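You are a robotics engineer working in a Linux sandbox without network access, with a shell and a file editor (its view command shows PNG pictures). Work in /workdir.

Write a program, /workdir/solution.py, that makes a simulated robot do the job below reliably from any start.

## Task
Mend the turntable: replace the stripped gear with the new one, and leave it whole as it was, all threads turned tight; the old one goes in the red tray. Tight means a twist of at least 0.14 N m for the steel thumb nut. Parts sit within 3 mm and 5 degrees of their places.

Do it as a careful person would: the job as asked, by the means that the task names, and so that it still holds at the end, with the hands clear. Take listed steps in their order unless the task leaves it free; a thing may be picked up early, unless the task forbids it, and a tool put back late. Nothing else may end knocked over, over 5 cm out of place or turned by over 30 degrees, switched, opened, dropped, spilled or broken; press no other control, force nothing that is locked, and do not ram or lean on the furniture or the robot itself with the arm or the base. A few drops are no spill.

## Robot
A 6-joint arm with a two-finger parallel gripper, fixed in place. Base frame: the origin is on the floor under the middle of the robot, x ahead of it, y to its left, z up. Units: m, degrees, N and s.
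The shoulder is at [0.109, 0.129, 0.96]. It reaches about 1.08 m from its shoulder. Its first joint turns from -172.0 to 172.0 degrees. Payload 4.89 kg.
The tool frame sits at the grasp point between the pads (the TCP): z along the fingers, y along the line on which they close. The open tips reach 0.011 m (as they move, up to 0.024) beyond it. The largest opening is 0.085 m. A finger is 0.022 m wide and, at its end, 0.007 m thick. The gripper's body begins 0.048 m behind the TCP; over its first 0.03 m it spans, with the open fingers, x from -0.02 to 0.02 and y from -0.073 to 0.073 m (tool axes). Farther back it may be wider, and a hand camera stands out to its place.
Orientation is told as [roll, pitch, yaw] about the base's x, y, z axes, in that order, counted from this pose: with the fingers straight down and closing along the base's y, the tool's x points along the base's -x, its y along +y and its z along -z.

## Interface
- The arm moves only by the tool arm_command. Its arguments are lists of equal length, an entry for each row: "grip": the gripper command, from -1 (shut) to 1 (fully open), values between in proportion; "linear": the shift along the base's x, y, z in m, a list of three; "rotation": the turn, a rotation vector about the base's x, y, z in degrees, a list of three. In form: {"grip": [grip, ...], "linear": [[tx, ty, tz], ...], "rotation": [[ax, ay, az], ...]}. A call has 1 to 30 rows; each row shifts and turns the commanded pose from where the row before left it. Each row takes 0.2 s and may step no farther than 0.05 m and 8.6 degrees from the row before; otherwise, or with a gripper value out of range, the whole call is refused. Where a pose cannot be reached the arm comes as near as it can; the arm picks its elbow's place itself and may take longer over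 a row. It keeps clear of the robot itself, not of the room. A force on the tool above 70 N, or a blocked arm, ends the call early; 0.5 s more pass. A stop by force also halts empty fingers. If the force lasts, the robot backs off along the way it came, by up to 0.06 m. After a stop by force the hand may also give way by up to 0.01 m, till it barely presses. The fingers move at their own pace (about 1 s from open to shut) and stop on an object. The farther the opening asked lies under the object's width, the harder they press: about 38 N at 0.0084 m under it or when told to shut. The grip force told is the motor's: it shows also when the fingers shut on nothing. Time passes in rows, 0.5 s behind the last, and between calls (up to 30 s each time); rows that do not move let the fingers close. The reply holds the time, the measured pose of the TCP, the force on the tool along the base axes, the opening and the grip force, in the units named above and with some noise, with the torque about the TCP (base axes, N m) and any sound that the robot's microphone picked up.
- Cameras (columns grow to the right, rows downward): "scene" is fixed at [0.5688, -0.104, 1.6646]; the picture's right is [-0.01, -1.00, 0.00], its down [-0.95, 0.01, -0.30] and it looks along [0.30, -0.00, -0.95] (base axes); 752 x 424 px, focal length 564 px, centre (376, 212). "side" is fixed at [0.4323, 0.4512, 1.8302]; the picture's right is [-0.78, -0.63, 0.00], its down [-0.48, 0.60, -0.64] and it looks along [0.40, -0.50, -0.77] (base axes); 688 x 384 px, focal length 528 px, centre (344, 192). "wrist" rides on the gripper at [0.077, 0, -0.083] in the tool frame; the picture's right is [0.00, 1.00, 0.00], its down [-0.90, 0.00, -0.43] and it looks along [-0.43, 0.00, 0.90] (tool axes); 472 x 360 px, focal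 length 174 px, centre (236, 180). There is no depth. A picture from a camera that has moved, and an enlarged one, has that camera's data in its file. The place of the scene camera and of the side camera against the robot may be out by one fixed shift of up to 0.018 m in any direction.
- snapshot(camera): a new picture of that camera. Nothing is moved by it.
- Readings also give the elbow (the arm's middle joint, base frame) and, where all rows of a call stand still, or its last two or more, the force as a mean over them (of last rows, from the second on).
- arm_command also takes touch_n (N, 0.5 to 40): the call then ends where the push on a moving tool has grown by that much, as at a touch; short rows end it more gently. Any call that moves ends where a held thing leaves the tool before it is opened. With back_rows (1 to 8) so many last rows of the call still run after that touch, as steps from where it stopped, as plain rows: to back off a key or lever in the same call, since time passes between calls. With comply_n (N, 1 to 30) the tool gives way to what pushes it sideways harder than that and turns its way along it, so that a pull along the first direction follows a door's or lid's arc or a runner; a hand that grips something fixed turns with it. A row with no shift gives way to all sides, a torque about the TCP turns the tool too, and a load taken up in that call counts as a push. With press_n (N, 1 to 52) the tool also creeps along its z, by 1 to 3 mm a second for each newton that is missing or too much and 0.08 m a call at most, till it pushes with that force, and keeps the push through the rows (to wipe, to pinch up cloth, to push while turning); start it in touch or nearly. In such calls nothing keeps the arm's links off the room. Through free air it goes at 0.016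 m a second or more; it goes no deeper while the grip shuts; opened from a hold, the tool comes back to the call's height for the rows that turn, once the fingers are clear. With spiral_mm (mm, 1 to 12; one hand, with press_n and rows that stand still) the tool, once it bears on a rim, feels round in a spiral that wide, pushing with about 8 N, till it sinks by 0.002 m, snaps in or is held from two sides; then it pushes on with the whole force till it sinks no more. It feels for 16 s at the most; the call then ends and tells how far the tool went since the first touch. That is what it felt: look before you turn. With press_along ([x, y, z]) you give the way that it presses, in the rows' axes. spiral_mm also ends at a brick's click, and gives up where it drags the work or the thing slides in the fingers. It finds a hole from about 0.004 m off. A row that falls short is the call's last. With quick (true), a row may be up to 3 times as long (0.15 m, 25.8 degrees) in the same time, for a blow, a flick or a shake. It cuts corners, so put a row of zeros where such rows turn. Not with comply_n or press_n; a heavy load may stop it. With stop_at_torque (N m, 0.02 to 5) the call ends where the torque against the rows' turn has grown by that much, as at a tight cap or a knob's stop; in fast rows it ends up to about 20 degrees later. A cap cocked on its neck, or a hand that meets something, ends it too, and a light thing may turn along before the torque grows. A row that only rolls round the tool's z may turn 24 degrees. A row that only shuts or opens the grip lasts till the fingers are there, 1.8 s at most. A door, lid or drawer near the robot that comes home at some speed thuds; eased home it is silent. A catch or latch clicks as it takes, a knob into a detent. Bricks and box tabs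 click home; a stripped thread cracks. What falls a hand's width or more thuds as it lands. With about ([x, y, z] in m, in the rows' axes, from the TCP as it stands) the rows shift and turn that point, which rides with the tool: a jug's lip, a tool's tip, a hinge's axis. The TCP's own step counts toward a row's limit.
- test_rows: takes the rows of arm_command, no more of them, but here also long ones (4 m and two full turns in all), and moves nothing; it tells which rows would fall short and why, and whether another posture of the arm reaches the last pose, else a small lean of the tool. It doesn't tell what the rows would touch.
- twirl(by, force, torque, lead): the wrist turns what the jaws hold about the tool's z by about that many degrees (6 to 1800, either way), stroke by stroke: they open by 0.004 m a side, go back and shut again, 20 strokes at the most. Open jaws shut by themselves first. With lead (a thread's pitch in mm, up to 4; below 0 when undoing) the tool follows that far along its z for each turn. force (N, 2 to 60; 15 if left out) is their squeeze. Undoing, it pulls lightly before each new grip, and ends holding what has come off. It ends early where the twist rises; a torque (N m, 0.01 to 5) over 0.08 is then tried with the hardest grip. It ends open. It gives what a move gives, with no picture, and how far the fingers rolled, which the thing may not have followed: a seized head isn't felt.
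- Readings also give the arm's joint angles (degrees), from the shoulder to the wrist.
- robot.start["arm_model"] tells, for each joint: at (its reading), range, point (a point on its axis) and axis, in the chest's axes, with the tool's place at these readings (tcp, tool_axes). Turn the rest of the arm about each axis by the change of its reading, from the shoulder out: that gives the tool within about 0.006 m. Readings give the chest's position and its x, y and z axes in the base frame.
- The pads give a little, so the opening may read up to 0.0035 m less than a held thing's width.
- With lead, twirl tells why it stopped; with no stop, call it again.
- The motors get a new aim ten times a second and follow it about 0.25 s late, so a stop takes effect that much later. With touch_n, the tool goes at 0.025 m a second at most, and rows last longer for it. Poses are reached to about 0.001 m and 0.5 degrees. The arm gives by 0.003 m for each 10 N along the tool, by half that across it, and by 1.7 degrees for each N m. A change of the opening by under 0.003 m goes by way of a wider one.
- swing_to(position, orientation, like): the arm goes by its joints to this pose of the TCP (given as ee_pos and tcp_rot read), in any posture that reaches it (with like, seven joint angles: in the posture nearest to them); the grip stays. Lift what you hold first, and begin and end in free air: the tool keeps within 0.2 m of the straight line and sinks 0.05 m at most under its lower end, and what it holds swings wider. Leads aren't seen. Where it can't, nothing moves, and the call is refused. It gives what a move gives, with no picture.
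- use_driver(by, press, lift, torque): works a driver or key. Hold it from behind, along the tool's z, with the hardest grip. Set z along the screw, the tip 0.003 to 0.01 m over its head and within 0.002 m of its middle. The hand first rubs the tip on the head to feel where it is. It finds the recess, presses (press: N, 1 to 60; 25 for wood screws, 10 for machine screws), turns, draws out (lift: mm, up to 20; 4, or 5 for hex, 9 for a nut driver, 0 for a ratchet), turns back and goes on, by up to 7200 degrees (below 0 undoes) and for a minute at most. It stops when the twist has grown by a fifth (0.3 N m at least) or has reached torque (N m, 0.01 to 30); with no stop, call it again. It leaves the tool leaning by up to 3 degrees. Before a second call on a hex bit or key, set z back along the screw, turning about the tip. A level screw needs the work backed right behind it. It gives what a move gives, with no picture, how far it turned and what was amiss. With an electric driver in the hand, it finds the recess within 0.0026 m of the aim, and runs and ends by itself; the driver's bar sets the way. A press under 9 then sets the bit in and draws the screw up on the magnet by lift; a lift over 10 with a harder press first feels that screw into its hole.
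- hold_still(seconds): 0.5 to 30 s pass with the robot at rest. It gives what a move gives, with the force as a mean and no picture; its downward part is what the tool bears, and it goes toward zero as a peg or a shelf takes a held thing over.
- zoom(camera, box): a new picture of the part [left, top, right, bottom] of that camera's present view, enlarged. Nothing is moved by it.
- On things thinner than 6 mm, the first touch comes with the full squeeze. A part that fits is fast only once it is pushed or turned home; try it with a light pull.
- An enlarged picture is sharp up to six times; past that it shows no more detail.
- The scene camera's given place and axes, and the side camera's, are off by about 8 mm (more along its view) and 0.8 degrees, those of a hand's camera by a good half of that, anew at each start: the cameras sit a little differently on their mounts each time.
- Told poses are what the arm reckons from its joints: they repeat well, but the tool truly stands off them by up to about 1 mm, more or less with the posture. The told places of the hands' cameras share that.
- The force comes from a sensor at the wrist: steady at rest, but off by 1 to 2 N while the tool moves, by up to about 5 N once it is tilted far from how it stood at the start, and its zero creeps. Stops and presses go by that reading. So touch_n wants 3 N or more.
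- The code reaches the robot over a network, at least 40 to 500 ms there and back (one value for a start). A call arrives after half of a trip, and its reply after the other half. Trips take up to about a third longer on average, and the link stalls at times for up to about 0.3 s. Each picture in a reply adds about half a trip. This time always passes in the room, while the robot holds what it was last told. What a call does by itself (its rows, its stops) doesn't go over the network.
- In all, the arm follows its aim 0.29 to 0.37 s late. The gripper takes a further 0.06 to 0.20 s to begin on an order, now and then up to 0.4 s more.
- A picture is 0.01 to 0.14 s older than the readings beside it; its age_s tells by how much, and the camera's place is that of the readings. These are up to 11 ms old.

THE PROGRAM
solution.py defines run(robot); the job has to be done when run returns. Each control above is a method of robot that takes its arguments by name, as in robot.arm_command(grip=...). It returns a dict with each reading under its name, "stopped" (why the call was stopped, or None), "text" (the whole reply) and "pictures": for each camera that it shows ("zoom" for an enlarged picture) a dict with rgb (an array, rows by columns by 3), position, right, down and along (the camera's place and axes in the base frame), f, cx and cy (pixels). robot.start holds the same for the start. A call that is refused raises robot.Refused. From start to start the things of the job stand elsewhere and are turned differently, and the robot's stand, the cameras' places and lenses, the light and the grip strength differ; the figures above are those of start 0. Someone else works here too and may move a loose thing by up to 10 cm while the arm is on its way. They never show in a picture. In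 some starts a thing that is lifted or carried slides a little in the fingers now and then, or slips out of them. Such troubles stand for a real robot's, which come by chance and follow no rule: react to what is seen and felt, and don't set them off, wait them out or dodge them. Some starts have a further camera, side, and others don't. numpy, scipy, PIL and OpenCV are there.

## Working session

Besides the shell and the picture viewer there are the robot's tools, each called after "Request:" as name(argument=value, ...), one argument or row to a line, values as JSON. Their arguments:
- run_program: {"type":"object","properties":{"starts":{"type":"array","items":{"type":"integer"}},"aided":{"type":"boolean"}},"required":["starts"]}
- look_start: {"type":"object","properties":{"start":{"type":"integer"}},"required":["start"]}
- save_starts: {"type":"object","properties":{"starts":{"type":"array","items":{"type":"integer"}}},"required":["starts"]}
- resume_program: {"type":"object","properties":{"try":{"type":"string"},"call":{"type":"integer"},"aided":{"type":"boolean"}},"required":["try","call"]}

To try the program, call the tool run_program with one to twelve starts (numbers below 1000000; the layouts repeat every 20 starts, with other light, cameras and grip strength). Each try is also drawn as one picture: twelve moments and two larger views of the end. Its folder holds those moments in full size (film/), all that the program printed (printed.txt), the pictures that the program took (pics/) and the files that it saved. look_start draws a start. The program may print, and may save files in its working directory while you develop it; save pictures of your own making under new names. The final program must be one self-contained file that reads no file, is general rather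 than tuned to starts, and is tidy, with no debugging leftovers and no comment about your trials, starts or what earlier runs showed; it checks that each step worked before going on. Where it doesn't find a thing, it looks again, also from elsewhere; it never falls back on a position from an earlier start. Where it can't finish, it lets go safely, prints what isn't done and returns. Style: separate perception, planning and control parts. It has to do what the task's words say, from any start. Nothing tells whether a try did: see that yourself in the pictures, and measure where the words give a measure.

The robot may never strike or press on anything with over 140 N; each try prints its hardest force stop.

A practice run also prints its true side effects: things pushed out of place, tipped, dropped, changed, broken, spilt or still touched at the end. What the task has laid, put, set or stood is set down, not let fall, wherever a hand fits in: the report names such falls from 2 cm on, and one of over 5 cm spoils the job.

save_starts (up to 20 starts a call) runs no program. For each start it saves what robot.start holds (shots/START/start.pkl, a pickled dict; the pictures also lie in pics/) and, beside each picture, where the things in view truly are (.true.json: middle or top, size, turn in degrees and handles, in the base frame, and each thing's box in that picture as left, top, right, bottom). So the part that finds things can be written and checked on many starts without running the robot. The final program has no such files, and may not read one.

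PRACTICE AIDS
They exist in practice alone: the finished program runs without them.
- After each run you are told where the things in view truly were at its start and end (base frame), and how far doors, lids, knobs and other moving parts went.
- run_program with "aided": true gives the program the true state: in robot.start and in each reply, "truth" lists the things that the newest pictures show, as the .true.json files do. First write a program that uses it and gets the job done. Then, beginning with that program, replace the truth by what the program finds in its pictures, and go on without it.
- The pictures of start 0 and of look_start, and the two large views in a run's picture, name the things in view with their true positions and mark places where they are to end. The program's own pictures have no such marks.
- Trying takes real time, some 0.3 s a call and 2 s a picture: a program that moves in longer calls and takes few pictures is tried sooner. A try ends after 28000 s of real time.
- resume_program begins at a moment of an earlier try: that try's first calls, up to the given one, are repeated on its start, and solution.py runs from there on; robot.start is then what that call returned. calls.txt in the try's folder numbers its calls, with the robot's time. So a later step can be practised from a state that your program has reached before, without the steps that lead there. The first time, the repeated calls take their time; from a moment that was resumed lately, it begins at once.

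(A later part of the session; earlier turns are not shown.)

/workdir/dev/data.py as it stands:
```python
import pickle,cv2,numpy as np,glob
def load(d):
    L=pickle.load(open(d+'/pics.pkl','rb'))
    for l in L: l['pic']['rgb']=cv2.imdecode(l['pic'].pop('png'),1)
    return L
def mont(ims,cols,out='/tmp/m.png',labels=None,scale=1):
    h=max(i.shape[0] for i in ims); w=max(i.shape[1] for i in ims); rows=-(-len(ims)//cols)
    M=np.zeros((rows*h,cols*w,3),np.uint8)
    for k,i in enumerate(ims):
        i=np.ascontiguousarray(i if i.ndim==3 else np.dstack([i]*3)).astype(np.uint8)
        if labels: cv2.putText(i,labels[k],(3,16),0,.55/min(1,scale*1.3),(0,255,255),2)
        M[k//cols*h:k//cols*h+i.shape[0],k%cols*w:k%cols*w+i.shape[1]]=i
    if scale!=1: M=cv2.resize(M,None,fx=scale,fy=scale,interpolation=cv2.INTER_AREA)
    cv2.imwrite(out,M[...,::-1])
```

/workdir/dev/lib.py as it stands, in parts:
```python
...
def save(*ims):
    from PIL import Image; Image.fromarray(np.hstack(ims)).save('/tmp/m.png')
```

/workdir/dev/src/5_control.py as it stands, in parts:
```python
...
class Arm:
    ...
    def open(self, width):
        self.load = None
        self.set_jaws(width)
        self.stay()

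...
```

Request:
run_program(
  starts=[100,101,102,103,104,105,106,107],
  aided=true,
)

```text
start 100: the program ran to its end; ended at 133 s after 55 calls; force stops 0; side effects: none; picture: runs/020_start100/film.png
truly, at the start (base frame, m): new gear middle [0.962, -0.294, 0.771], turned 49.0 degrees; black step gear middle [0.84, -0.077, 0.766], turned -90.0 degrees; brass step gear middle [0.84, -0.106, 0.771], turned -90.0 degrees; aluminium bearing plate middle [0.84, -0.081, 0.786], turned -90.0 degrees; turntable motor middle [0.84, -0.13, 0.796], turned -90.0 degrees; blue index disc middle [0.84, -0.043, 0.8], turned -90.0 degrees; turntable deck middle [0.84, -0.043, 0.811], turned -90.0 degrees; steel thumb nut middle [0.84, -0.173, 0.795], turned -90.0 degrees; stripped gear middle [0.84, -0.043, 0.783], turned -90.0 degrees; red tray top [0.819, -0.284, 0.744], turned 171.0 degrees
truly, at the end (base frame, m): new gear middle [0.962, -0.294, 0.771], turned 49.0 degrees; black step gear middle [0.84, -0.077, 0.766], turned -90.0 degrees; brass step gear middle [0.84, -0.106, 0.771], turned -90.0 degrees; aluminium bearing plate middle [0.84, -0.081, 0.786], turned -90.0 degrees; turntable motor middle [0.84, -0.13, 0.796], turned -90.0 degrees; blue index disc middle [0.84, -0.043, 0.8], turned -86.0 degrees; turntable deck middle [0.944, -0.039, 0.747], turned -89.0 degrees; steel thumb nut middle [0.84, 0.012, 0.795], turned -90.0 degrees; steel thumb nut middle [0.84, -0.173, 0.795], turned -90.0 degrees; stripped gear middle [0.84, -0.043, 0.783], turned -90.0 degrees; red tray top [0.819, -0.284, 0.744], turned 171.0 degrees
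taking off the deck: it slipped out of the fingers; trying again
Stopped: the deck lies where the hand cannot take it. Not done: taking off the deck; taking off the index disc; taking off the motor; taking off the thumb nut at the deck; taking off the thumb nut at the motor; taking off the bearing plate; taking off the brass gear; taking off the black gear; taking off the stripped gear; fitting the new gear; fitting the black gear; fitting the brass gear; fitting the bearing plate; fitting the thumb nut at the deck; fitting the thumb nut at the motor; fitting the motor; fitting the index disc; fitting the deck; checking the tray.

start 101: the program ran to its end; ended at 526 s after 241 calls; force stops 0; side effects: none; picture: runs/020_start101/film.png
truly, at the start (base frame, m): new gear middle [0.808, -0.049, 0.771], turned 31.0 degrees; black step gear middle [0.69, -0.077, 0.766], turned -90.0 degrees; brass step gear middle [0.69, -0.106, 0.771], turned -90.0 degrees; aluminium bearing plate middle [0.69, -0.081, 0.786], turned -90.0 degrees; turntable motor middle [0.69, -0.13, 0.796], turned -90.0 degrees; blue index disc middle [0.69, -0.043, 0.8], turned -90.0 degrees; turntable deck middle [0.69, -0.043, 0.811], turned -90.0 degrees; steel thumb nut middle [0.69, -0.173, 0.795], turned -90.0 degrees; stripped gear middle [0.69, -0.043, 0.783], turned -90.0 degrees; red tray top [0.645, -0.305, 0.744], turned -90.0 degrees; turntable base middle [0.69, -0.08, 0.77], turned -90.0 degrees; red tray middle [0.645, -0.305, 0.755], turned -90.0 degrees
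truly, at the end (base frame, m): new gear middle [0.808, -0.049, 0.771], turned 31.0 degrees; black step gear middle [0.69, -0.077, 0.766], turned -90.0 degrees; brass step gear middle [0.69, -0.106, 0.771], turned -90.0 degrees; aluminium bearing plate middle [0.69, -0.081, 0.786], turned -90.0 degrees; turntable motor middle [0.815, -0.16, 0.767], turned 180.0 degrees; blue index disc middle [0.693, 0.084, 0.744], turned -90.0 degrees; turntable deck middle [0.79, 0.069, 0.747], turned -90.0 degrees; steel thumb nut middle [0.694, 0.047, 0.745], turned 21.0 degrees; steel thumb nut middle [0.641, -0.198, 0.751], turned -25.0 degrees; stripped gear middle [0.69, -0.043, 0.783], turned -90.0 degrees; red tray top [0.645, -0.305, 0.744], turned -90.0 degrees; turntable base middle [0.69, -0.08, 0.77], turned -90.0 degrees; red tray middle [0.645, -0.305, 0.755], turned -90.0 degrees
taking off the thumb nut at the deck: it slipped out of the fingers; trying again
taking off the thumb nut at the motor: it slipped out of the fingers; trying again
Stopped: the thumb nut at the motor lies where the hand cannot take it. Not done: taking off the thumb nut at the motor; taking off the bearing plate; taking off the brass gear; taking off the black gear; taking off the stripped gear; fitting the new gear; fitting the black gear; fitting the brass gear; fitting the bearing plate; fitting the thumb nut at the deck; fitting the thumb nut at the motor; fitting the motor; fitting the index disc; fitting the deck; checking the tray.

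start 102: the program ran to its end; ended at 1862 s after 909 calls; force stops 0; side effects: none; picture: runs/020_start102/film.png
truly, at the start (base frame, m): new gear middle [0.912, -0.289, 0.771], turned 52.0 degrees; black step gear middle [0.84, -0.027, 0.766], turned -90.0 degrees; brass step gear middle [0.84, -0.056, 0.771], turned -90.0 degrees; aluminium bearing plate middle [0.84, -0.031, 0.786], turned -90.0 degrees; turntable motor middle [0.84, -0.08, 0.796], turned -90.0 degrees; blue index disc middle [0.84, 0.007, 0.8], turned -90.0 degrees; turntable deck middle [0.84, 0.007, 0.811], turned -90.0 degrees; steel thumb nut middle [0.84, -0.123, 0.795], turned -90.0 degrees; stripped gear middle [0.84, 0.007, 0.783], turned -90.0 degrees; red tray top [0.795, -0.255, 0.744], turned -90.0 degrees; purple tank wagon middle [0.703, -0.46, 0.756], turned -93.0 degrees; brown railcar middle [0.755, -0.402, 0.756], turned -89.0 degrees; white goods wagon middle [0.703, -0.517, 0.756], turned -88.0 degrees; red tray middle [0.795, -0.255, 0.755], turned -90.0 degrees; green coal wagon middle [0.797, -0.46, 0.751], turned -87.0 degrees; blue coal wagon middle [0.703, -0.574, 0.751], turned -90.0 degrees
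truly, at the end (base frame, m): new gear middle [0.838, 0.007, 0.783], turned 142.0 degrees; black step gear middle [0.838, -0.026, 0.766], turned -88.0 degrees; brass step gear middle [0.839, -0.055, 0.771], turned -89.0 degrees; aluminium bearing plate middle [0.839, -0.03, 0.786], turned -89.0 degrees; turntable motor middle [0.962, -0.098, 0.76], turned -57.0 degrees; blue index disc middle [0.841, 0.13, 0.744], turned -91.0 degrees; turntable deck middle [0.94, 0.009, 0.747], turned -90.0 degrees; steel thumb nut middle [0.836, 0.063, 0.795], turned -175.0 degrees; steel thumb nut middle [0.84, -0.122, 0.795], turned 77.0 degrees; stripped gear middle [0.794, -0.255, 0.775], turned 179.0 degrees; red tray top [0.793, -0.255, 0.744], turned -90.0 degrees; purple tank wagon middle [0.703, -0.46, 0.756], turned -93.0 degrees; brown railcar middle [0.755, -0.402, 0.756], turned -89.0 degrees; white goods wagon middle [0.703, -0.517, 0.756], turned -88.0 degrees; red tray middle [0.793, -0.255, 0.755], turned -90.0 degrees; green coal wagon middle [0.797, -0.46, 0.751], turned -87.0 degrees
taking off the deck: it slipped out of the fingers; trying again
taking off the motor: it slipped out of the fingers; trying again
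fitting the new gear: it slipped out of the fingers; trying again
fitting the brass gear: it slipped out of the fingers; trying again
fitting the thumb nut at the deck: it does not go home; trying again
fitting the thumb nut at the deck: it sticks on the way up; trying again
fitting the thumb nut at the motor: it slipped out of the fingers; trying again
fitting the motor: it slipped out of the fingers; trying again
fitting the motor: the motor is not where it was; trying again
fitting the motor: the fingers met something on the way to it; trying again
fitting the motor: the fingers met something on the way to it; trying again
fitting the motor: the fingers met something on the way to it; trying again
fitting the motor: the fingers met something on the way to it; trying again
fitting the motor: the fingers met something on the way to it; trying again
fitting the motor: the fingers met something on the way to it; trying again
fitting the motor: the fingers met something on the way to it; trying again
Stopped: fitting the motor failed 9 times. Not done: fitting the motor; fitting the index disc; fitting the deck; checking the tray.

start 103: the program ran to its end; ended at 2170 s after 995 calls; force stops 0; side effects: none; picture: runs/020_start103/film.png
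truly, at the start (base frame, m): new gear middle [0.849, -0.203, 0.771], turned -58.0 degrees; black step gear middle [0.74, -0.027, 0.766], turned -90.0 degrees; brass step gear middle [0.74, -0.056, 0.771], turned -90.0 degrees; aluminium bearing plate middle [0.74, -0.031, 0.786], turned -90.0 degrees; turntable motor middle [0.74, -0.08, 0.796], turned -90.0 degrees; blue index disc middle [0.74, 0.007, 0.8], turned -90.0 degrees; turntable deck middle [0.74, 0.007, 0.811], turned -90.0 degrees; steel thumb nut middle [0.74, -0.123, 0.795], turned -90.0 degrees; stripped gear middle [0.74, 0.007, 0.783], turned -90.0 degrees; red tray top [0.695, -0.255, 0.744], turned -90.0 degrees; buffer stop tile middle [0.705, 0.427, 0.751], turned 2.0 degrees; black switch cap middle [0.81, 0.275, 0.748], turned -90.0 degrees; curve tile middle [0.788, 0.344, 0.751], turned -94.0 degrees; turntable base middle [0.74, -0.03, 0.77], turned -90.0 degrees; turntable tile middle [0.788, 0.427, 0.751], turned 178.0 degrees; black switch cap middle [0.87, 0.275, 0.748], turned -90.0 degrees
truly, at the end (base frame, m): new gear middle [0.739, 0.007, 0.783], turned 45.0 degrees; black step gear middle [0.739, -0.027, 0.766], turned -13.0 degrees; brass step gear middle [0.739, -0.056, 0.771], turned 110.0 degrees; aluminium bearing plate middle [0.739, -0.03, 0.786], turned -91.0 degrees; turntable motor middle [0.618, -0.082, 0.754], turned -90.0 degrees; blue index disc middle [0.742, 0.122, 0.744], turned -90.0 degrees; turntable deck middle [0.638, 0.009, 0.747], turned -90.0 degrees; steel thumb nut middle [0.74, 0.062, 0.795], turned 87.0 degrees; steel thumb nut middle [0.739, -0.123, 0.795], turned 84.0 degrees; stripped gear middle [0.694, -0.256, 0.775], turned -57.0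 degrees; red tray top [0.695, -0.255, 0.744], turned -90.0 degrees; buffer stop tile middle [0.705, 0.427, 0.751], turned 2.0 degrees; black switch cap middle [0.81, 0.275, 0.748], turned -90.0 degrees; curve tile middle [0.788, 0.344, 0.751], turned -94.0 degrees; turntable base middle [0.739, -0.03, 0.77], turned -90.0 degrees; turntable tile middle [0.788, 0.427, 0.751], turned 178.0 degrees
taking off the index disc: it slipped out of the fingers; trying again
taking off the motor: it slipped out of the fingers; trying again
taking off the brass gear: it slipped out of the fingers; trying again
taking off the black gear: it slipped out of the fingers; trying again
taking off the stripped gear: it slipped out of the fingers; trying again
fitting the new gear: it slipped out of the fingers; trying again
fitting the new gear: it does not go home; trying again
fitting the new gear: it has shifted in the fingers; trying again
fitting the new gear: it slipped out of the fingers; trying again
fitting the brass gear: it slipped out of the fingers; trying again
fitting the bearing plate: it slipped out of the fingers; trying again
fitting the bearing plate: it slipped out of the fingers; trying again
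fitting the motor: it slipped out of the fingers; trying again
Stopped: the motor lies where the hand cannot take it. Not done: fitting the motor; fitting the index disc; fitting the deck; checking the tray.

start 104: the program ran to its end; ended at 1507 s after 745 calls; force stops 0; side effects: none; picture: runs/020_start104/film.png
truly, at the start (base frame, m): new gear middle [0.839, -0.239, 0.771], turned 166.0 degrees; black step gear middle [0.74, -0.077, 0.766], turned -90.0 degrees; brass step gear middle [0.74, -0.106, 0.771], turned -90.0 degrees; aluminium bearing plate middle [0.74, -0.081, 0.786], turned -90.0 degrees; turntable motor middle [0.74, -0.13, 0.796], turned -90.0 degrees; blue index disc middle [0.74, -0.043, 0.8], turned -90.0 degrees; turntable deck middle [0.74, -0.043, 0.811], turned -90.0 degrees; steel thumb nut middle [0.74, -0.173, 0.795], turned -90.0 degrees; stripped gear middle [0.74, -0.043, 0.783], turned -90.0 degrees; red tray top [0.695, -0.305, 0.744], turned -90.0 degrees; black switch cap middle [0.81, 0.225, 0.748], turned -90.0 degrees; curve tile middle [0.788, 0.294, 0.751], turned -94.0 degrees; buffer stop tile middle [0.705, 0.377, 0.751], turned 2.0 degrees; turntable base middle [0.74, -0.08, 0.77], turned -90.0 degrees
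truly, at the end (base frame, m): new gear middle [0.74, -0.043, 0.783], turned -99.0 degrees; black step gear middle [0.741, -0.077, 0.766], turned -87.0 degrees; brass step gear middle [0.74, -0.106, 0.771], turned -86.0 degrees; aluminium bearing plate middle [0.741, -0.08, 0.786], turned -90.0 degrees; turntable motor middle [0.74, -0.13, 0.796], turned -90.0 degrees; blue index disc middle [0.74, -0.043, 0.8], turned -90.0 degrees; turntable deck middle [0.89, -0.039, 0.747], turned -89.0 degrees; steel thumb nut middle [0.74, 0.012, 0.795], turned 80.0 degrees; steel thumb nut middle [0.74, -0.173, 0.795], turned 85.0 degrees; stripped gear middle [0.696, -0.305, 0.775], turned -18.0 degrees; red tray top [0.695, -0.305, 0.744], turned -90.0 degrees; black switch cap middle [0.81, 0.225, 0.748], turned -90.0 degrees; curve tile middle [0.788, 0.294, 0.751], turned -94.0 degrees; buffer stop tile middle [0.705, 0.377, 0.751], turned 2.0 degrees; turntable base middle [0.74, -0.08, 0.77], turned -90.0 degrees
taking off the brass gear: it slipped out of the fingers; trying again
taking off the stripped gear: it slipped out of the fingers; trying again
taking off the stripped gear: the finger tips do not feel it; trying again
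fitting the brass gear: it slipped out of the fingers; trying again
fitting the thumb nut at the deck: it slipped out of the fingers; trying again
fitting the thumb nut at the motor: it slipped out of the fingers; trying again
fitting the deck: it slipped out of the fingers; trying again
Stopped: the deck lies where the hand cannot take it. Not done: fitting the deck; checking the tray.

start 105: the program ran to its end; ended at 146 s after 55 calls; force stops 0; side effects: none; picture: runs/020_start105/film.png
truly, at the start (base frame, m): new gear middle [0.914, -0.247, 0.771], turned -18.0 degrees; black step gear middle [0.84, 0.023, 0.766], turned -90.0 degrees; brass step gear middle [0.84, -0.006, 0.771], turned -90.0 degrees; aluminium bearing plate middle [0.84, 0.019, 0.786], turned -90.0 degrees; turntable motor middle [0.84, -0.03, 0.796], turned -90.0 degrees; blue index disc middle [0.84, 0.057, 0.8], turned -90.0 degrees; turntable deck middle [0.84, 0.057, 0.811], turned -90.0 degrees; steel thumb nut middle [0.84, -0.073, 0.795], turned -90.0 degrees; stripped gear middle [0.84, 0.057, 0.783], turned -90.0 degrees; red tray top [0.795, -0.205, 0.744], turned -90.0 degrees; red tray middle [0.795, -0.205, 0.755], turned -90.0 degrees
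truly, at the end (base frame, m): new gear middle [0.914, -0.247, 0.771], turned -18.0 degrees; black step gear middle [0.84, 0.023, 0.766], turned -90.0 degrees; brass step gear middle [0.84, -0.006, 0.771], turned -90.0 degrees; aluminium bearing plate middle [0.84, 0.019, 0.786], turned -90.0 degrees; turntable motor middle [0.84, -0.03, 0.796], turned -90.0 degrees; blue index disc middle [0.84, 0.057, 0.8], turned -90.0 degrees; turntable deck middle [1.015, 0.072, 0.756], turned -86.0 degrees; steel thumb nut middle [0.84, 0.112, 0.795], turned -90.0 degrees; steel thumb nut middle [0.84, -0.073, 0.795], turned -90.0 degrees; stripped gear middle [0.84, 0.057, 0.783], turned -90.0 degrees; red tray top [0.795, -0.205, 0.744], turned -90.0 degrees; red tray middle [0.795, -0.205, 0.755], turned -90.0 degrees
taking off the deck: it slipped out of the fingers; trying again
Stopped: the deck lies where the hand cannot take it. Not done: taking off the deck; taking off the index disc; taking off the motor; taking off the thumb nut at the deck; taking off the thumb nut at the motor; taking off the bearing plate; taking off the brass gear; taking off the black gear; taking off the stripped gear; fitting the new gear; fitting the black gear; fitting the brass gear; fitting the bearing plate; fitting the thumb nut at the deck; fitting the thumb nut at the motor; fitting the motor; fitting the index disc; fitting the deck; checking the tray.

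start 106: the program ran to its end; ended at 669 s after 302 calls; force stops 0; side effects: none; picture: runs/020_start106/film.png
truly, at the start (base frame, m): new gear middle [0.88, -0.333, 0.771], turned -141.0 degrees; black step gear middle [0.79, -0.077, 0.766], turned -90.0 degrees; brass step gear middle [0.79, -0.106, 0.771], turned -90.0 degrees; aluminium bearing plate middle [0.79, -0.081, 0.786], turned -90.0 degrees; turntable motor middle [0.79, -0.13, 0.796], turned -90.0 degrees; blue index disc middle [0.79, -0.043, 0.8], turned -90.0 degrees; turntable deck middle [0.79, -0.043, 0.811], turned -90.0 degrees; steel thumb nut middle [0.79, -0.173, 0.795], turned -90.0 degrees; stripped gear middle [0.79, -0.043, 0.783], turned -90.0 degrees; red tray top [0.745, -0.305, 0.744], turned -90.0 degrees; turntable base middle [0.79, -0.08, 0.77], turned -90.0 degrees; red tray middle [0.745, -0.305, 0.755], turned -90.0 degrees
truly, at the end (base frame, m): new gear middle [0.88, -0.333, 0.771], turned -141.0 degrees; black step gear middle [0.79, -0.077, 0.766], turned -90.0 degrees; brass step gear middle [0.79, -0.106, 0.771], turned -90.0 degrees; aluminium bearing plate middle [0.765, -0.08, 0.775], turned -91.0 degrees; turntable motor middle [0.915, -0.159, 0.767], turned -88.0 degrees; blue index disc middle [0.79, 0.08, 0.744], turned -90.0 degrees; turntable deck middle [0.889, -0.041, 0.747], turned -90.0 degrees; steel thumb nut middle [0.711, 0.07, 0.745], turned -147.0 degrees; steel thumb nut middle [0.714, -0.213, 0.745], turned -90.0 degrees; stripped gear middle [0.791, -0.043, 0.783], turned -90.0 degrees; red tray top [0.745, -0.305, 0.744], turned -90.0 degrees; turntable base middle [0.79, -0.08, 0.77], turned -90.0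 degrees; red tray middle [0.745, -0.305, 0.755], turned -90.0 degrees
taking off the index disc: it slipped out of the fingers; trying again
taking off the motor: it slipped out of the fingers; trying again
taking off the thumb nut at the motor: it slipped out of the fingers; trying again
taking off the bearing plate: it slipped out of the fingers; trying again
Stopped: the bearing plate lies where the hand cannot take it. Not done: taking off the bearing plate; taking off the brass gear; taking off the black gear; taking off the stripped gear; fitting the new gear; fitting the black gear; fitting the brass gear; fitting the bearing plate; fitting the thumb nut at the deck; fitting the thumb nut at the motor; fitting the motor; fitting the index disc; fitting the deck; checking the tray.

start 107: the program ran to its end; ended at 217 s after 68 calls; force stops 0; side effects: none; picture: runs/020_start107/film.png
truly, at the start (base frame, m): new gear middle [0.945, -0.199, 0.771], turned -34.0 degrees; black step gear middle [0.84, 0.023, 0.766], turned -90.0 degrees; brass step gear middle [0.84, -0.006, 0.771], turned -90.0 degrees; aluminium bearing plate middle [0.84, 0.019, 0.786], turned -90.0 degrees; turntable motor middle [0.84, -0.03, 0.796], turned -90.0 degrees; blue index disc middle [0.84, 0.057, 0.8], turned -90.0 degrees; turntable deck middle [0.84, 0.057, 0.811], turned -90.0 degrees; steel thumb nut middle [0.84, -0.073, 0.795], turned -90.0 degrees; stripped gear middle [0.84, 0.057, 0.783], turned -90.0 degrees; red tray top [0.795, -0.205, 0.744], turned -90.0 degrees; brown railcar middle [0.755, -0.352, 0.756], turned -89.0 degrees; purple tank wagon middle [0.703, -0.41, 0.756], turned -93.0 degrees; red tray middle [0.795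, -0.205, 0.755], turned -90.0 degrees; white goods wagon middle [0.703, -0.467, 0.756], turned -88.0 degrees; green coal wagon middle [0.797, -0.41, 0.751], turned -87.0 degrees; teal tank wagon middle [0.797, -0.467, 0.756], turned -89.0 degrees
truly, at the end (base frame, m): new gear middle [0.945, -0.199, 0.771], turned -34.0 degrees; black step gear middle [0.84, 0.023, 0.766], turned -90.0 degrees; brass step gear middle [0.84, -0.006, 0.771], turned -90.0 degrees; aluminium bearing plate middle [0.84, 0.019, 0.786], turned -90.0 degrees; turntable motor middle [0.84, -0.03, 0.796], turned -90.0 degrees; blue index disc middle [0.84, 0.057, 0.8], turned -90.0 degrees; turntable deck middle [0.899, 0.057, 0.755], turned -90.0 degrees; steel thumb nut middle [0.84, 0.112, 0.795], turned -90.0 degrees; steel thumb nut middle [0.84, -0.073, 0.795], turned -90.0 degrees; stripped gear middle [0.84, 0.057, 0.783], turned -90.0 degrees; red tray top [0.795, -0.205, 0.744], turned -90.0 degrees; brown railcar middle [0.755, -0.352, 0.756], turned -89.0 degrees; purple tank wagon middle [0.703, -0.41, 0.756], turned -93.0 degrees; red tray middle [0.795, -0.205, 0.755], turned -90.0 degrees; white goods wagon middle [0.703, -0.467, 0.756], turned -88.0 degrees; green coal wagon middle [0.797, -0.41, 0.751], turned -87.0 degrees
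taking off the deck: it slipped out of the fingers; trying again
Stopped: the deck lies where the hand cannot take it. Not done: taking off the deck; taking off the index disc; taking off the motor; taking off the thumb nut at the deck; taking off the thumb nut at the motor; taking off the bearing plate; taking off the brass gear; taking off the black gear; taking off the stripped gear; fitting the new gear; fitting the black gear; fitting the brass gear; fitting the bearing plate; fitting the thumb nut at the deck; fitting the thumb nut at the motor; fitting the motor; fitting the index disc; fitting the deck; checking the tray.
```

```bash
cd /workdir; cat dev/ll.sh dev/show.py dev/lib.py dev/t_right.py; for s in 100 104 105 107; do echo "--- $s"; grep -v '^      #' runs/020_start$s/log.txt | tail -14 | cut -c1-220; done
```

```text
#!/bin/bash
# dev/ll.sh run from-pattern lines [calls]
awk -v p="$2" 'index($0,p){f=1} f{print}' /workdir/runs/$1/log.txt | { [ -n "$4" ] && cat || grep -v '^      #'; } | sed -e 's/  */ /g' -e "s/the commanded pose is now the measured one//" -e "s/the force on the tool changed by as much as was asked/touch/" | cut -c1-${W:-190} | head -$3
# dev/show.py run idx...  -> /tmp/m.png
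import sys,pickle,cv2,numpy as np
P=pickle.load(open(f'/workdir/runs/{sys.argv[1]}/pics.pkl','rb')); ims=[]
for i in sys.argv[2:]:
    im=cv2.imdecode(P[int(i)]['pic']['png'],1); im=cv2.resize(im,(472,360),interpolation=cv2.INTER_CUBIC); cv2.putText(im,i,(4,20),0,.7,(255,255,0),2); ims.append(im)
while len(ims)%4 and len(ims)>4: ims.append(ims[0]*0)
from PIL import Image
Image.fromarray(np.vstack([np.hstack(ims[k:k+4]) for k in range(0,len(ims),4)])).save('/tmp/m.png')
import sys,glob,pickle,time; sys.path.insert(0,'/workdir/dev')
from data import mont
import data,os
def load(d):
    L=data.load(d); sh=pickle.load(open('/tmp/shifts.pkl','rb')).get(d,0) if os.path.exists('/tmp/shifts.pkl') else 0
    for l in L: l['z0']=L[-1].get('z0',.74); l['shift']=sh
    return L
for _f in sorted(glob.glob('/workdir/dev/src/*.py')): exec(compile(open(_f).read(),_f,'exec'))
np.set_printoptions(precision=2,suppress=True,linewidth=190)
NAME={'deck':(DECK,'turntable deck'),'disc':(DISC,'blue index disc'),'motor':(MOTOR,'turntable motor'),'nutA':(NUTS[0],'steel thumb nut'),'nutB':(NUTS[1],'steel thumb nut'),
 'plate':(PLATE,'aluminium bearing plate'),'brass':(BRASS_GEAR,'brass step gear'),'black':(BLACK_GEAR,'black step gear'),'old':(OLD_GEAR,'stripped gear'),'new':(NEW_GEAR,'new gear'),
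 'base':(BASE,'turntable base'),'rest':(REST,'wooden motor rest'),'tray':(TRAY,'red tray')}
def tool_of(l):
    c=told_camera(l['pic']); return Pose(l['pos'],c.axes@CAMERA_MOUNT.axes.T)
def tpose(l,t): return Pose.upright(np.r_[t['centre'][:2],t['foot_top_z'][0]-.74+l['z0']]+l.get('shift',0),t['yaw']+180)
def truth(l,key,near=None):
    th,n=NAME[key]; c=[t for t in l['truth'] if t['name']==n and 'centre' in t]
    if not c: return None,None
    if near is None: near=l['centre'] if l['centre'] is not None else l['pos']
    t=min(c,key=lambda t:apart(t['centre'],near))
    return tpose(l,t),t
def view_of(l,mount): 
    T=tool_of(l); return View(l['pic'],T@mount,[(hand(l['w']),T)])
def draw(view,items,scale=2,screens=()):
    im=cv2.resize(view.rgb,None,fx=scale,fy=scale,interpolation=cv2.INTER_CUBIC)
    for shape,pose,col in items:
        _,px,n=view.trace(shape,pose,[*view.screens,*screens])
        for p,m in zip((px+.5)*scale-.5,n):
            t=np.array([-m[1],m[0]])*2.5; cv2.line(im,tuple(np.rint((p-t)*8).astype(int)),tuple(np.rint((p+t)*8).astype(int)),col,1,cv2.LINE_AA,3)
    return im
def cal(L,z=.821):
    C=[l for l in L if l['tag']=='calib']; mount=CAMERA_MOUNT
    X=np.r_[C[0]['centre'][:2],z]; q=np.r_[np.zeros(6),X]
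    def M(q): return CAMERA_MOUNT@Pose(q[:3],Rotation.from_rotvec(q[3:6]).as_matrix())
    for half in (.012,.002):
        obs=[]
        for l in C:
            v=view_of(l,mount); g=slide(MOTOR_CAP,Pose(q[6:]),grid(half,.001),[v],.001)[1]; s=fit(MOTOR_CAP,g,[v],slack=ON_A_LEVEL,reach=.002)
            obs.append((l,v.project(s.pose.at),v.pixel_size(s.pose.at),s.share))
        def res(q): return np.concatenate([(view_of(l,M(q)).project(q[6:])-uv)*sc*1e4 for l,uv,sc,_ in obs]+[q[:3]/.005,q[3:6]/.008,[(q[8]-z)/.0001]])
        r=least_squares(res,q,x_scale=1e-3,loss='soft_l1',f_scale=2); q=r.x; mount=M(q)
    return mount,q,np.sqrt(np.mean(r.fun[:-7]**2))/10,[o[3] for o in obs]
def mount_of(d):
    m=pickle.load(open('/tmp/mounts.pkl','rb'))[d]; return Pose(m[0],m[1])
BYNAME={n:th for th,n in NAME.values()}
def others(l,t):
    out=[]
    for o in l['truth']:
        if o is not t and 'centre' in o and o['name'] in BYNAME and o.get('tilt',0)<6:
            out.append((BYNAME[o['name']].shape,tpose(l,o)))
    return out
def cases(keys,tags,dirs):
    for d in dirs:
        L=load(d); m=mount_of(d)
        for l in L:
            w=l['tag'].split(); key=w[-1]; tag=' '.join(w[:-1])
            if w[0]=='seated' and 'base' in keys: key='base'; tag='seated'
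            if key in keys and tag in tags:
                P,t=truth(l,key)
                if t is None or t['tilt']>1: continue
                yield d,l,key,view_of(l,m),P,t,others(l,t)
D13=sorted(glob.glob('runs/013_*')); D14=sorted(glob.glob('runs/014_*'))
THINGS={t.name:t for t in [*TAKING_APART,NEW_GEAR,BASE,REST,TRAY]}
_PICS={}
def pics(run):
    if run not in _PICS: _PICS[run]=pickle.load(open(f'/workdir/runs/{run}/pics.pkl','rb'))
    return _PICS[run]
def bench_at(run,i):
    l=pics(run)[i]; b=Bench(Pose(*l['poses']['turntable'])); b.z=l['z']; b.poses={THINGS[k]:Pose(*v) for k,v in l['poses'].items()}; b.mounted=[THINGS[k] for k in l['mounted']]
    u=np.load(f'/workdir/runs/{run}/unknown.npz'); b.unknown=u['unknown']; b.corner=u['corner']
    for k,v in l.get('reserved',{}).items(): b.reserved[THINGS[k]]=Pose(*v)
    return b
def view_at(run,i):
    l=pics(run)[i]; p=dict(l['pic']); p['rgb']=cv2.imdecode(p['png'],1); T=Pose(*l['tool']); S=[(hand(l['w']),T)]
    if l['load']: S.append((THINGS[l['load'][0]].shape,T@Pose(*l['load'][1:])))
    return View(p,T@Pose(*l['mount']),S)
REACH=Reach(pickle.load(open(sorted(glob.glob('/workdir/shots/*/start.pkl'))[0],'rb')))
def map_image(b,extra=(),half=330):
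    rel=b.relief(b.solids(),0); im=np.full(rel.shape+(3,),40,np.uint8); im[b.unknown>0]=(120,60,60); im[b.unknown>.02]=(190,70,70); im[rel>0]=(90,140,220)
    for P,col in extra:
        for c in b.cells(P): cv2.circle(im,c.tolist(),1,col,-1)
    return im[550-half:550+half,550-half:550+half].transpose(1,0,2)[::-1,::-1]
def save(*ims):
    from PIL import Image; Image.fromarray(np.hstack(ims)).save('/tmp/m.png')
exec(open('/workdir/dev/lib.py').read())
start=pickle.load(open(sorted(glob.glob('/workdir/shots/*/start.pkl'))[0],'rb')); reach=Reach(start)
C=pickle.load(open('/workdir/dev/drops0.pkl','rb'))+pickle.load(open('/workdir/dev/drops1.pkl','rb'))
def bench_of(poses):
    bench=Bench(Pose(*poses['base'])); bench.mounted=[]
    for k,p in poses.items(): bench.poses[NAME[k][0]]=Pose(*p)
    return bench
def chain(bench,th,pose):
    out=[]; bench.enter(th,turned_like(th,pose,bench.poses[BASE]))
    for _ in range(4):
        if th in bench.mounted: return out+['seated']
        p=bench.poses[th]; pl=Planner(bench,reach,th)
        if bench.stands(th,p):
            g=pl.grasps(p,MOST_PITCH if th not in NUTS and not th.long else 0)
            if g: return out+['stands']
        t=pl.remedy(p)
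        if t is None: return out+['STUCK']
        if isinstance(t,Drag):
            dr=(t.tool,t.shift)
            out.append(f"[drag {bench.poses[BASE].axes.T@dr[1]*1e3} yaw {dr[0].yaw:.0f}]"); q=Pose.upright(p.at,p.yaw) if p.tilt<45 else p
            q=q.shifted(dr[1]+UP*(bench.z-th.shape.lowest(q))); bench.strike_off(th); bench.enter(th,q); continue
        put=t.target@t.grip.inverse()
        out.append(f"[lean {lean_of(t.pick):.0f}>{lean_of(put):.0f} tilt>{t.target.tilt:.0f} d{apart(t.target.at,p.at)*1e3:.0f}]")
        bench.strike_off(th); bench.enter(th,t.target)
    return out+['LOOP']
if __name__=='__main__':
  for d,k,key,pose,poses in C:
    if len(sys.argv)>1 and key not in sys.argv[1:]: continue
    bench=bench_of(poses); th=NAME[key][0]; pose=Pose(*pose); t0=time.time()
    r=chain(bench,th,pose)
    if r not in(['stands'],['seated']): print(d,k,key,f"tilt {pose.tilt:.0f} rel {bench.poses[BASE].into(pose.out(th.shape.middle)).round(3)*1e3}",*r,f'{time.time()-t0:.0f}s',flush=True)
--- 100
  bench z 733.8 -> 738.6
  mount [ 2.7 -1.  -4.1] [0.12, -0.02, 0.18] cap [ 840.3 -129.1  819.6] moved [-0.  -0.   4.9] err 0.16
== taking off the deck 77.3 # 33
  pick deck [839.8 -42.2 828. ] yaw -90 lean 0 -> [939.8 -39.9 764. ] yaw -90 lean 0
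  look[13] turntable share 0.76 n 930 shift [ 0.4  0.8 -0. ] spin 0.1 | true-est [-0.1 -1.2  1.4] yaw 0.1 tilt 0/0
  look[14] deck share 0.75 n 396 shift [-0.1  1.1  0. ] spin 0.0 | true-est [-0.1 -2.7  3.1] yaw 0.1 tilt 0/0
  DROP deck [ 37.9 -19.8  94.7] # 42
  SETBACK it slipped out of the fingers 94.9 # 44
  search[17] deck 8s 
      [870.3 -33.8 747.5] tilt 179 yaw 90 share 0.79 n 51 | true-est [73.8 -5.2  4.7] yaw 1.2 tilt 180/179 
      [879.1 -70.1 794.8] tilt 13 yaw -270 share 0.30 n 395 | true-est [ 63.8  30.7 -52.9] yaw 1.0 tilt 180/13
  enter deck [870.4 -34.  748.3] tilt 178 yaw -90 
  look[18] turntable share 0.77 n 629 shift [ 0.1 -0.2  0. ] spin 0.0 | true-est [-0.2 -1.   1.4] yaw 0.1 tilt 0/0
== end 133.1 36.885814533
--- 104
  SETBACK it slipped out of the fingers 1412.8 # 722
  search[177] deck 7s 
      [772.  -44.1 764.1] tilt 40 yaw 90 share 0.36 n 172 | true-est [121.3   5.1 -21.1] yaw 1.0 tilt 180/40
  search[180] deck 32s 
      [889.6 -38.6 753.2] tilt 178 yaw -269 share 0.84 n 107 | true-est [ 0.3 -0.4 -1. ] yaw 0.2 tilt 180/178 
      [889.2 -10.2 753.1] tilt 178 yaw -269 share 0.54 n 106 | true-est [  0.6 -28.8  -0.8] yaw 0.2 tilt 180/178 
      [860.1 -38.6 749.9] tilt 45 yaw -269 share 0.35 n 340 | true-est [26.2 -0.4 -6.6] yaw 0.3 tilt 180/45
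  search[183] deck 2s 
      [889.1 -38.9 754. ] tilt 179 yaw -269 share 0.79 n 142 | true-est [ 0.8 -0.1 -1.7] yaw 0.2 tilt 180/179 
      [860.1 -39.4 748.2] tilt 44 yaw -269 share 0.32 n 449 | true-est [26.2  0.4 -5. ] yaw -0.1 tilt 180/44 
      [860.5 -61.7 748. ] tilt 44 yaw -269 share 0.29 n 445 | true-est [25.9 22.7 -4.8] yaw -0.4 tilt 180/44
  enter deck [889.1 -38.9 754. ] tilt 179 yaw -89 
  look[184] motor rest share 0.87 n 116 shift [-0.1  0.3 -0. ] spin -0.2 | true-est [ 0.1 -0.2 -0.2] yaw 0.2 tilt 0/0
== end 1507.4 144.472809876
--- 105
  set_down 8.1
  bench z 730.9 -> 739.5
  mount [-0.3 -1.1 -8.1] [0.38, 0.17, 0.41] cap [839.8 -29.2 820.5] moved [-0.  -0.   8.6] err 0.20
== taking off the deck 83.9 # 33
  pick deck [839.8  57.8 828.9] yaw -90 lean 0 -> [939.8  60.4 764.9] yaw -90 lean 0
  look[13] turntable share 0.75 n 927 shift [-0.3  0.2  0. ] spin -0.0 | true-est [ 0.5 -0.6  0.5] yaw 0.0 tilt 0/0
  look[14] deck share 0.76 n 396 shift [0.1 1.1 0. ] spin -0.0 | true-est [ 0.3 -2.2  2.2] yaw 0.0 tilt 0/0
  DROP deck [ 38.6 -38.3  94.6] # 42
  SETBACK it slipped out of the fingers 104.5 # 44
  search[17] deck 8s 
      [862.   60.1 774.5] tilt 3 yaw -269 share 0.46 n 156 | true-est [153.2  11.8 -23.7] yaw 3.2 tilt 59/3
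  enter deck [859.5  61.8 765.9] tilt 8 yaw 89 
  look[18] turntable share 0.78 n 621 shift [-0.2 -0.   0. ] spin 0.0 | true-est [ 0.7 -0.6  0.5] yaw -0.0 tilt 0/0
== end 145.6 36.884020027
--- 107
  search[17] deck 8s 
      [896.8  57.2 756.8] tilt 2 yaw 90 share 0.38 n 430 | true-est [ 2.  -0.3 -7. ] yaw 0.4 tilt 90/2 
      [861.2  59.9 773.3] tilt 1 yaw 90 share 0.46 n 125 | true-est [ 37.8  -2.9 -23.6] yaw 0.5 tilt 90/1
  search[20] deck 38s 
      [1017.5   46.2  742.5] tilt 42 yaw 85 share 0.43 n 238 | true-est [-122.    10.8    8.7] yaw 4.5 tilt 90/42 
      [1021.1  111.4  738.9] tilt 44 yaw -269 share 0.41 n 186 | true-est [-125.8  -54.3   12.3] yaw -1.4 tilt 90/44 
      [895.4  57.3 755.2] tilt 12 yaw 90 share 0.34 n 446 | true-est [ 2.6 -0.3 -5.4] yaw 0.1 tilt 90/12
  search[23] deck 3s 
      [1041.2   23.7  752.3] tilt 170 yaw 89 share 0.52 n 154 | true-est [-141.3   33.3    7.8] yaw 1.5 tilt 90/170 
      [1042.3   63.4  752.4] tilt 171 yaw 88 share 0.51 n 154 | true-est [-142.4   -6.4    7.8] yaw 1.5 tilt 90/171 
      [1011.8   37.3  750.5] tilt 41 yaw 76 share 0.36 n 377 | true-est [-116.3   19.5    0.5] yaw 13.7 tilt 90/41
  enter deck [1041.2   23.7  752.3] tilt 170 yaw -91 
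  look[24] motor rest share 0.79 n 118 shift [0.3 0.1 0. ] spin -0.1 | true-est [-0.1  0.2 -0.3] yaw -0.1 tilt 0/0
== end 216.4 76.85213236
```

```bash
cd /workdir && for s in 101 103 106; do echo "--- $s"; grep -v '^      #' runs/020_start$s/log.txt | tail -12 | cut -c1-200; done; echo; dev/ll.sh 020_start102 "== fitting the motor" 50
```

```text
--- 101
      [ 639.2 -201.3  753.3] tilt 144 yaw 52 share 0.32 n 77 | true-est [-0.2  0.8  2.1] yaw -0.0 tilt 51/144
  search[52] thumb nut at the motor 6s 
      [ 703.5 -195.3  776. ] tilt 89 yaw 90 share 0.42 n 31 | true-est [-62.5  -8.2 -25.2] yaw 0.0 tilt 51/89 
      [ 703.  -273.   756.5] tilt 92 yaw -184 share 0.33 n 43 | true-est [-56.5  74.6  -5.4] yaw -0.0 tilt 51/92 
      [670.9 -85.9 783.2] tilt 92 yaw -1 share 0.39 n 14 | true-est [ -35.4 -112.1  -32. ] yaw -0.0 tilt 51/92
  search[55] thumb nut at the motor 1s 
      [ 724.9 -193.7  739.6] tilt 84 yaw 88 share 0.44 n 12 | true-est [-84.1  -9.8  10.8] yaw -0.0 tilt 51/84 
      [ 699.  -175.8  785.1] tilt 155 yaw -206 share 0.00 n 0 | true-est [-55.9 -23.2 -29.1] yaw 0.0 tilt 51/155 
      [ 681.3 -191.8  807.5] tilt 26 yaw -103 share 0.11 n 34 | true-est [-39.7  -3.8 -61.5] yaw 0.0 tilt 51/26
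  enter thumb nut at the motor [ 707.8 -195.2  758.4] tilt 91 yaw -87 
  look[56] turntable share 0.81 n 542 shift [-0.2  0.5  0. ] spin 0.0 | true-est [-0.3  0.5  0.5] yaw 0.2 tilt 0/0
== end 526.4 61.822960504
--- 103
  look[262] thumb nut at the motor share 0.69 n 51 shift [ 0.3 -0.7 -0. ] spin 0.0 | true-est [ 0.  -0.1 -0.5] yaw -0.0 tilt 0/0
== fitting the motor 2116.2 # 973
  pick motor [ 866.8 -109.9  795.8] yaw -91 lean 0 -> [739.2 -79.3 824.8] yaw -7 lean 0
  look[263] motor share 0.86 n 101 shift [ 0.2 -0.1  0. ] spin 0.2 | true-est [ 0. -0. -0.] yaw 0.1 tilt 0/0
  look[264] motor share 0.81 n 103 shift [ 0.2 -0.8 -0. ] spin -0.6 | true-est [-0.2  0.8 -0. ] yaw 0.7 tilt 0/0
  DROP motor [-51.3  -5.4  64.1] # 982
  SETBACK it slipped out of the fingers 2136.0 # 984
  search[267] motor 3s 
      [758.6 -83.2 758.2] tilt 95 yaw -189 share 0.71 n 1 | true-est [-116.    -2.8   -2. ] yaw 9.3 tilt 96/95
  enter motor [758.6 -83.2 758.2] tilt 95 yaw -99 
  look[268] turntable share 0.77 n 559 shift [-0.7  0.5 -0. ] spin 0.0 | true-est [-0.2 -0.8 -0. ] yaw 0.7 tilt 0/0
== end 2169.4 232.350272152
--- 106
      [768.  -80.2 772.1] tilt 53 yaw 89 share 0.62 n 394 | true-est [0.2 0.2 0.4] yaw -0.3 tilt 53/53 
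      [902.5 -86.8 758. ] tilt 14 yaw 89 share 0.23 n 86 | true-est [-137.2    5.9   13.1] yaw -0.2 tilt 53/14 
      [ 895.3 -169.6  832.1] tilt 22 yaw -252 share 0.18 n 23 | true-est [-130.8   91.1  -60.8] yaw -18.8 tilt 53/22
  search[70] bearing plate 21s 
      [767.6 -80.  768.7] tilt 39 yaw 90 share 0.37 n 396 | true-est [-0.1  0.   3.2] yaw -0.6 tilt 53/39 
      [ 762.2 -101.4  775.4] tilt 24 yaw -90 share 0.27 n 381 | true-est [ 4.4 21.4 -4.1] yaw 179.5 tilt 53/24
  enter bearing plate [767.9 -80.2 772.2] tilt 53 yaw 89 
  look[71] turntable share 0.57 n 411 shift [0.1 0.1 0. ] spin -0.0 | true-est [-0.1 -0.1  0.2] yaw 0.0 tilt 0/0
  look[72] index disc share 0.72 n 67 shift [0.  0.2 0. ] spin -0.0 | true-est [0.1 0.2 0.2] yaw 0.0 tilt 0/0
  look[73] thumb nut at the deck share 0.77 n 51 shift [-0.1 -0.4 -0. ] spin -0.0 | true-est [ 0.5  0.6 -0.3] yaw 0.0 tilt 0/0
  look[74] thumb nut at the motor share 0.77 n 51 shift [-0.4 -0.4  0. ] spin 0.0 | true-est [ 0.3  0.3 -0.3] yaw 0.0 tilt 0/0
== end 669.2 135.345121151

== fitting the motor 1418.9 # 744
 pick motor [ 969.7 -112. 796.4] yaw -134 lean 5 -> [840.8 -80.6 825.4] yaw -50 lean 5
 look[175] motor share 0.79 n 107 shift [0. 0.4 0. ] spin 0.8 | true-est [-0.5 0.7 0.3] yaw -1.6 tilt 0/0
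 look[176] motor share 0.78 n 108 shift [-0.4 -0. -0. ] spin -0.8 | true-est [-0.2 0.7 0.3] yaw -0.9 tilt 0/0
 DROP motor [-61.5 -43.8 63.8] # 753
 SETBACK it slipped out of the fingers 1436.6 # 755
 search[179] motor 3s 
 [870.4 -70.2 759.8] tilt 32 yaw -179 share 0.33 n 64 | true-est [104.8 -27.4 -21. ] yaw 32.1 tilt 112/32
 search[182] motor 34s 
 [985.2 -93.7 769.6] tilt 112 yaw -171 share 0.32 n 91 | true-est [-0.4 -0.7 -0.1] yaw 24.1 tilt 112/112 
 [805.1 -41.5 768.5] tilt 76 yaw 1 share 0.26 n 12 | true-est [132.7 -57.1 -14.4] yaw 31.6 tilt 112/76 
 [817.1 65.8 795.1] tilt 95 yaw -9 share 0.23 n 2 | true-est [ 120.3 -159.9 -33. ] yaw 42.2 tilt 112/95
 search[185] motor 2s 
 [985. -96.1 770.1] tilt 114 yaw -179 share 0.46 n 98 | true-est [-0.3 0.2 0.1] yaw 32.0 tilt 112/114 
 [943.5 -96.1 763.9] tilt 70 yaw -264 share 0.20 n 97 | true-est [ 21.2 -25.2 -12.4] yaw 26.8 tilt 112/70
 enter motor [985. -96.1 770.1] tilt 114 yaw 1 
 look[186] turntable share 0.73 n 562 shift [ 0. -0. 0.] spin 0.1 | true-est [-1.2 1.1 0.3] yaw -0.1 tilt 0/0
 look[187] motor rest share 0.20 n 87 shift [-7.5 1.7 -0. ] spin -6.1 | true-est [32.8 -8.1 -0.2] yaw -23.9 tilt 0/0
 search[190] motor rest 1s 
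 [ 996.5 -117.7 739.9] tilt 1 yaw 67 share 0.76 n 92 | true-est [-0.4 0.7 -0.4] yaw -0.3 tilt 0/1 
 [963.7 -97.8 752.4] tilt 5 yaw 16 share 0.17 n 104 | true-est [ 32.1 -18.4 -12.8] yaw -39.4 tilt 0/5
 enter motor rest [ 996.5 -117.7 739.9] tilt 1 yaw -23 
 look[191] deck share 0.80 n 444 shift [-0.4 0.3 0. ] spin 0.0 | true-est [-0.8 0.1 2. ] yaw 0.2 tilt 0/0
 pick motor [ 936.2 -100.7 773.7] yaw -175 lean 44 -> [ 730.5 -122.4 777.4] yaw -90 lean 25
 look[192] motor share 0.42 n 101 shift [-0.1 2.4 0. ] spin 3.5 | true-est [-0.3 -0.8 0.1] yaw 28.5 tilt 112/114
 SETBACK the motor is not where it was 1543.7 # 788
 search[195] motor 2s 
 [985.2 -96.2 769.5] tilt 114 yaw -178 share 0.45 n 110 | true-est [-0.4 0.3 0.5] yaw 31.2 tilt 112/114
 enter motor [985.2 -96.1 769.4] tilt 113 yaw -4 
 look[196] turntable share 0.73 n 567 shift [-0. 0.2 0. ] spin -0.0 | true-est [-1.2 1. 0.3] yaw -0.1 tilt 0/0
 look[197] deck share 0.79 n 444 shift [ 0.3 -0. 0. ] spin -0.0 | true-est [-1.1 0.1 2. ] yaw 0.2 tilt 0/0
 look[198] motor rest share 0.71 n 120 shift [-0.1 0. 0. ] spin -0.3 | true-est [-0.4 0.7 -0.2] yaw -0.0 tilt 0/0
 pick motor [ 936.3 -100.7 770.6] yaw -175 lean 43 -> [ 730.5 -123.3 776.1] yaw -90 lean 25
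 look[199] motor share 0.46 n 135 shift [0. 0.2 0. ] spin 0.4 | true-est [-0.4 0.2 0.5] yaw 36.5 tilt 112/113
 SETBACK the fingers met something on the way to it 1586.8 # 804
 search[202] motor 2s 
 [985. -96. 770.2] tilt 114 yaw -181 share 0.49 n 118 | true-est [-0.2 0.2 0. ] yaw 34.3 tilt 112/114 
 [985. -85.5 752.3] tilt 91 yaw -95 share 0.20 n 79 | true-est [-21.1 12.5 8.4] yaw 37.5 tilt 112/91
 enter motor [985. -95.7 769.5] tilt 113 yaw -8 
 look[203] turntable share 0.73 n 566 shift [ 0.2 -0.2 0. ] spin -0.0 | true-est [-1.3 1.2 0.3] yaw -0.1 tilt 0/0
 look[204] deck share 0.80 n 444 shift [-0.3 -0.2 0. ] spin 0.0 | true-est [-0.9 0.2 2. ] yaw 0.2 tilt 0/0
 look[205] motor rest share 0.72 n 119 shift [ 0.3 0.1 -0. ] spin -0.0 | true-est [-0.7 0.6 -0.2] yaw -0.0 tilt 0/0
 pick motor [ 936.1 -100.8 769.9] yaw -174 lean 43 -> [ 731. -144. 775.9] yaw -90 lean 25
 look[206] motor share 0.53 n 133 shift [0.3 0.3 0. ] spin 0.4 | true-est [-0.4 -0.1 0.3] yaw 41.0 tilt 112/113
 SETBACK the fingers met something on the way to it 1631.5 # 821
 search[209] motor 2s 
 [985. -96. 769.8] tilt 114 yaw -182 share 0.49 n 119 | true-est [-0.3 0.2 0.4] yaw 34.6 tilt 112/114 
 [982.6 -84.9 760.4] tilt 110 yaw -96 share 0.23 n 97 | true-est [-18.6 10.3 8.1] yaw 39.2 tilt 112/110
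 enter motor [985.1 -95.6 769.2] tilt 113 yaw -9 
 look[210] turntable share 0.72 n 568 shift [-0.1 0.2 0. ] spin 0.0 | true-est [-1.3 1.1 0.3] yaw -0.1 tilt 0/0
```

```bash
cd /workdir && python - <<'E'
from PIL import Image
import glob
ims=[]
for s in (100,101,102,103,105,106,107,104):
    f=sorted(glob.glob(f'runs/020_start{s}/film/*')); print(s,f[-3:],Image.open(f[-1]).size)
E
```

```text
100 ['runs/020_start100/film/09_103s.png', 'runs/020_start100/film/10_110s.png', 'runs/020_start100/film/11_133s.png'] (640, 400)
101 ['runs/020_start101/film/09_340s.png', 'runs/020_start101/film/10_424s.png', 'runs/020_start101/film/11_526s.png'] (640, 400)
102 ['runs/020_start102/film/09_1316s.png', 'runs/020_start102/film/10_1544s.png', 'runs/020_start102/film/11_1862s.png'] (640, 400)
103 ['runs/020_start103/film/09_1486s.png', 'runs/020_start103/film/10_1833s.png', 'runs/020_start103/film/11_2170s.png'] (640, 400)
105 ['runs/020_start105/film/09_121s.png', 'runs/020_start105/film/10_138s.png', 'runs/020_start105/film/11_146s.png'] (640, 400)
106 ['runs/020_start106/film/09_447s.png', 'runs/020_start106/film/10_554s.png', 'runs/020_start106/film/11_669s.png'] (640, 400)
107 ['runs/020_start107/film/09_155s.png', 'runs/020_start107/film/10_200s.png', 'runs/020_start107/film/11_217s.png'] (640, 400)
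104 ['runs/020_start104/film/09_1069s.png', 'runs/020_start104/film/10_1248s.png', 'runs/020_start104/film/11_1507s.png'] (640, 400)
```

```bash
cd /workdir && python - <<'E'
from PIL import Image
import glob, numpy as np
ims=[np.array(Image.open(sorted(glob.glob(f'runs/020_start{s}/film/*'))[-1]).convert('RGB')) for s in (100,101,102,103,105,106,107,104)]
ims.append(ims[0]*0)
Image.fromarray(np.vstack([np.hstack(ims[k:k+3]) for k in (0,3,6)])).save('/tmp/m.png')
E
```

```text
(no output)
```

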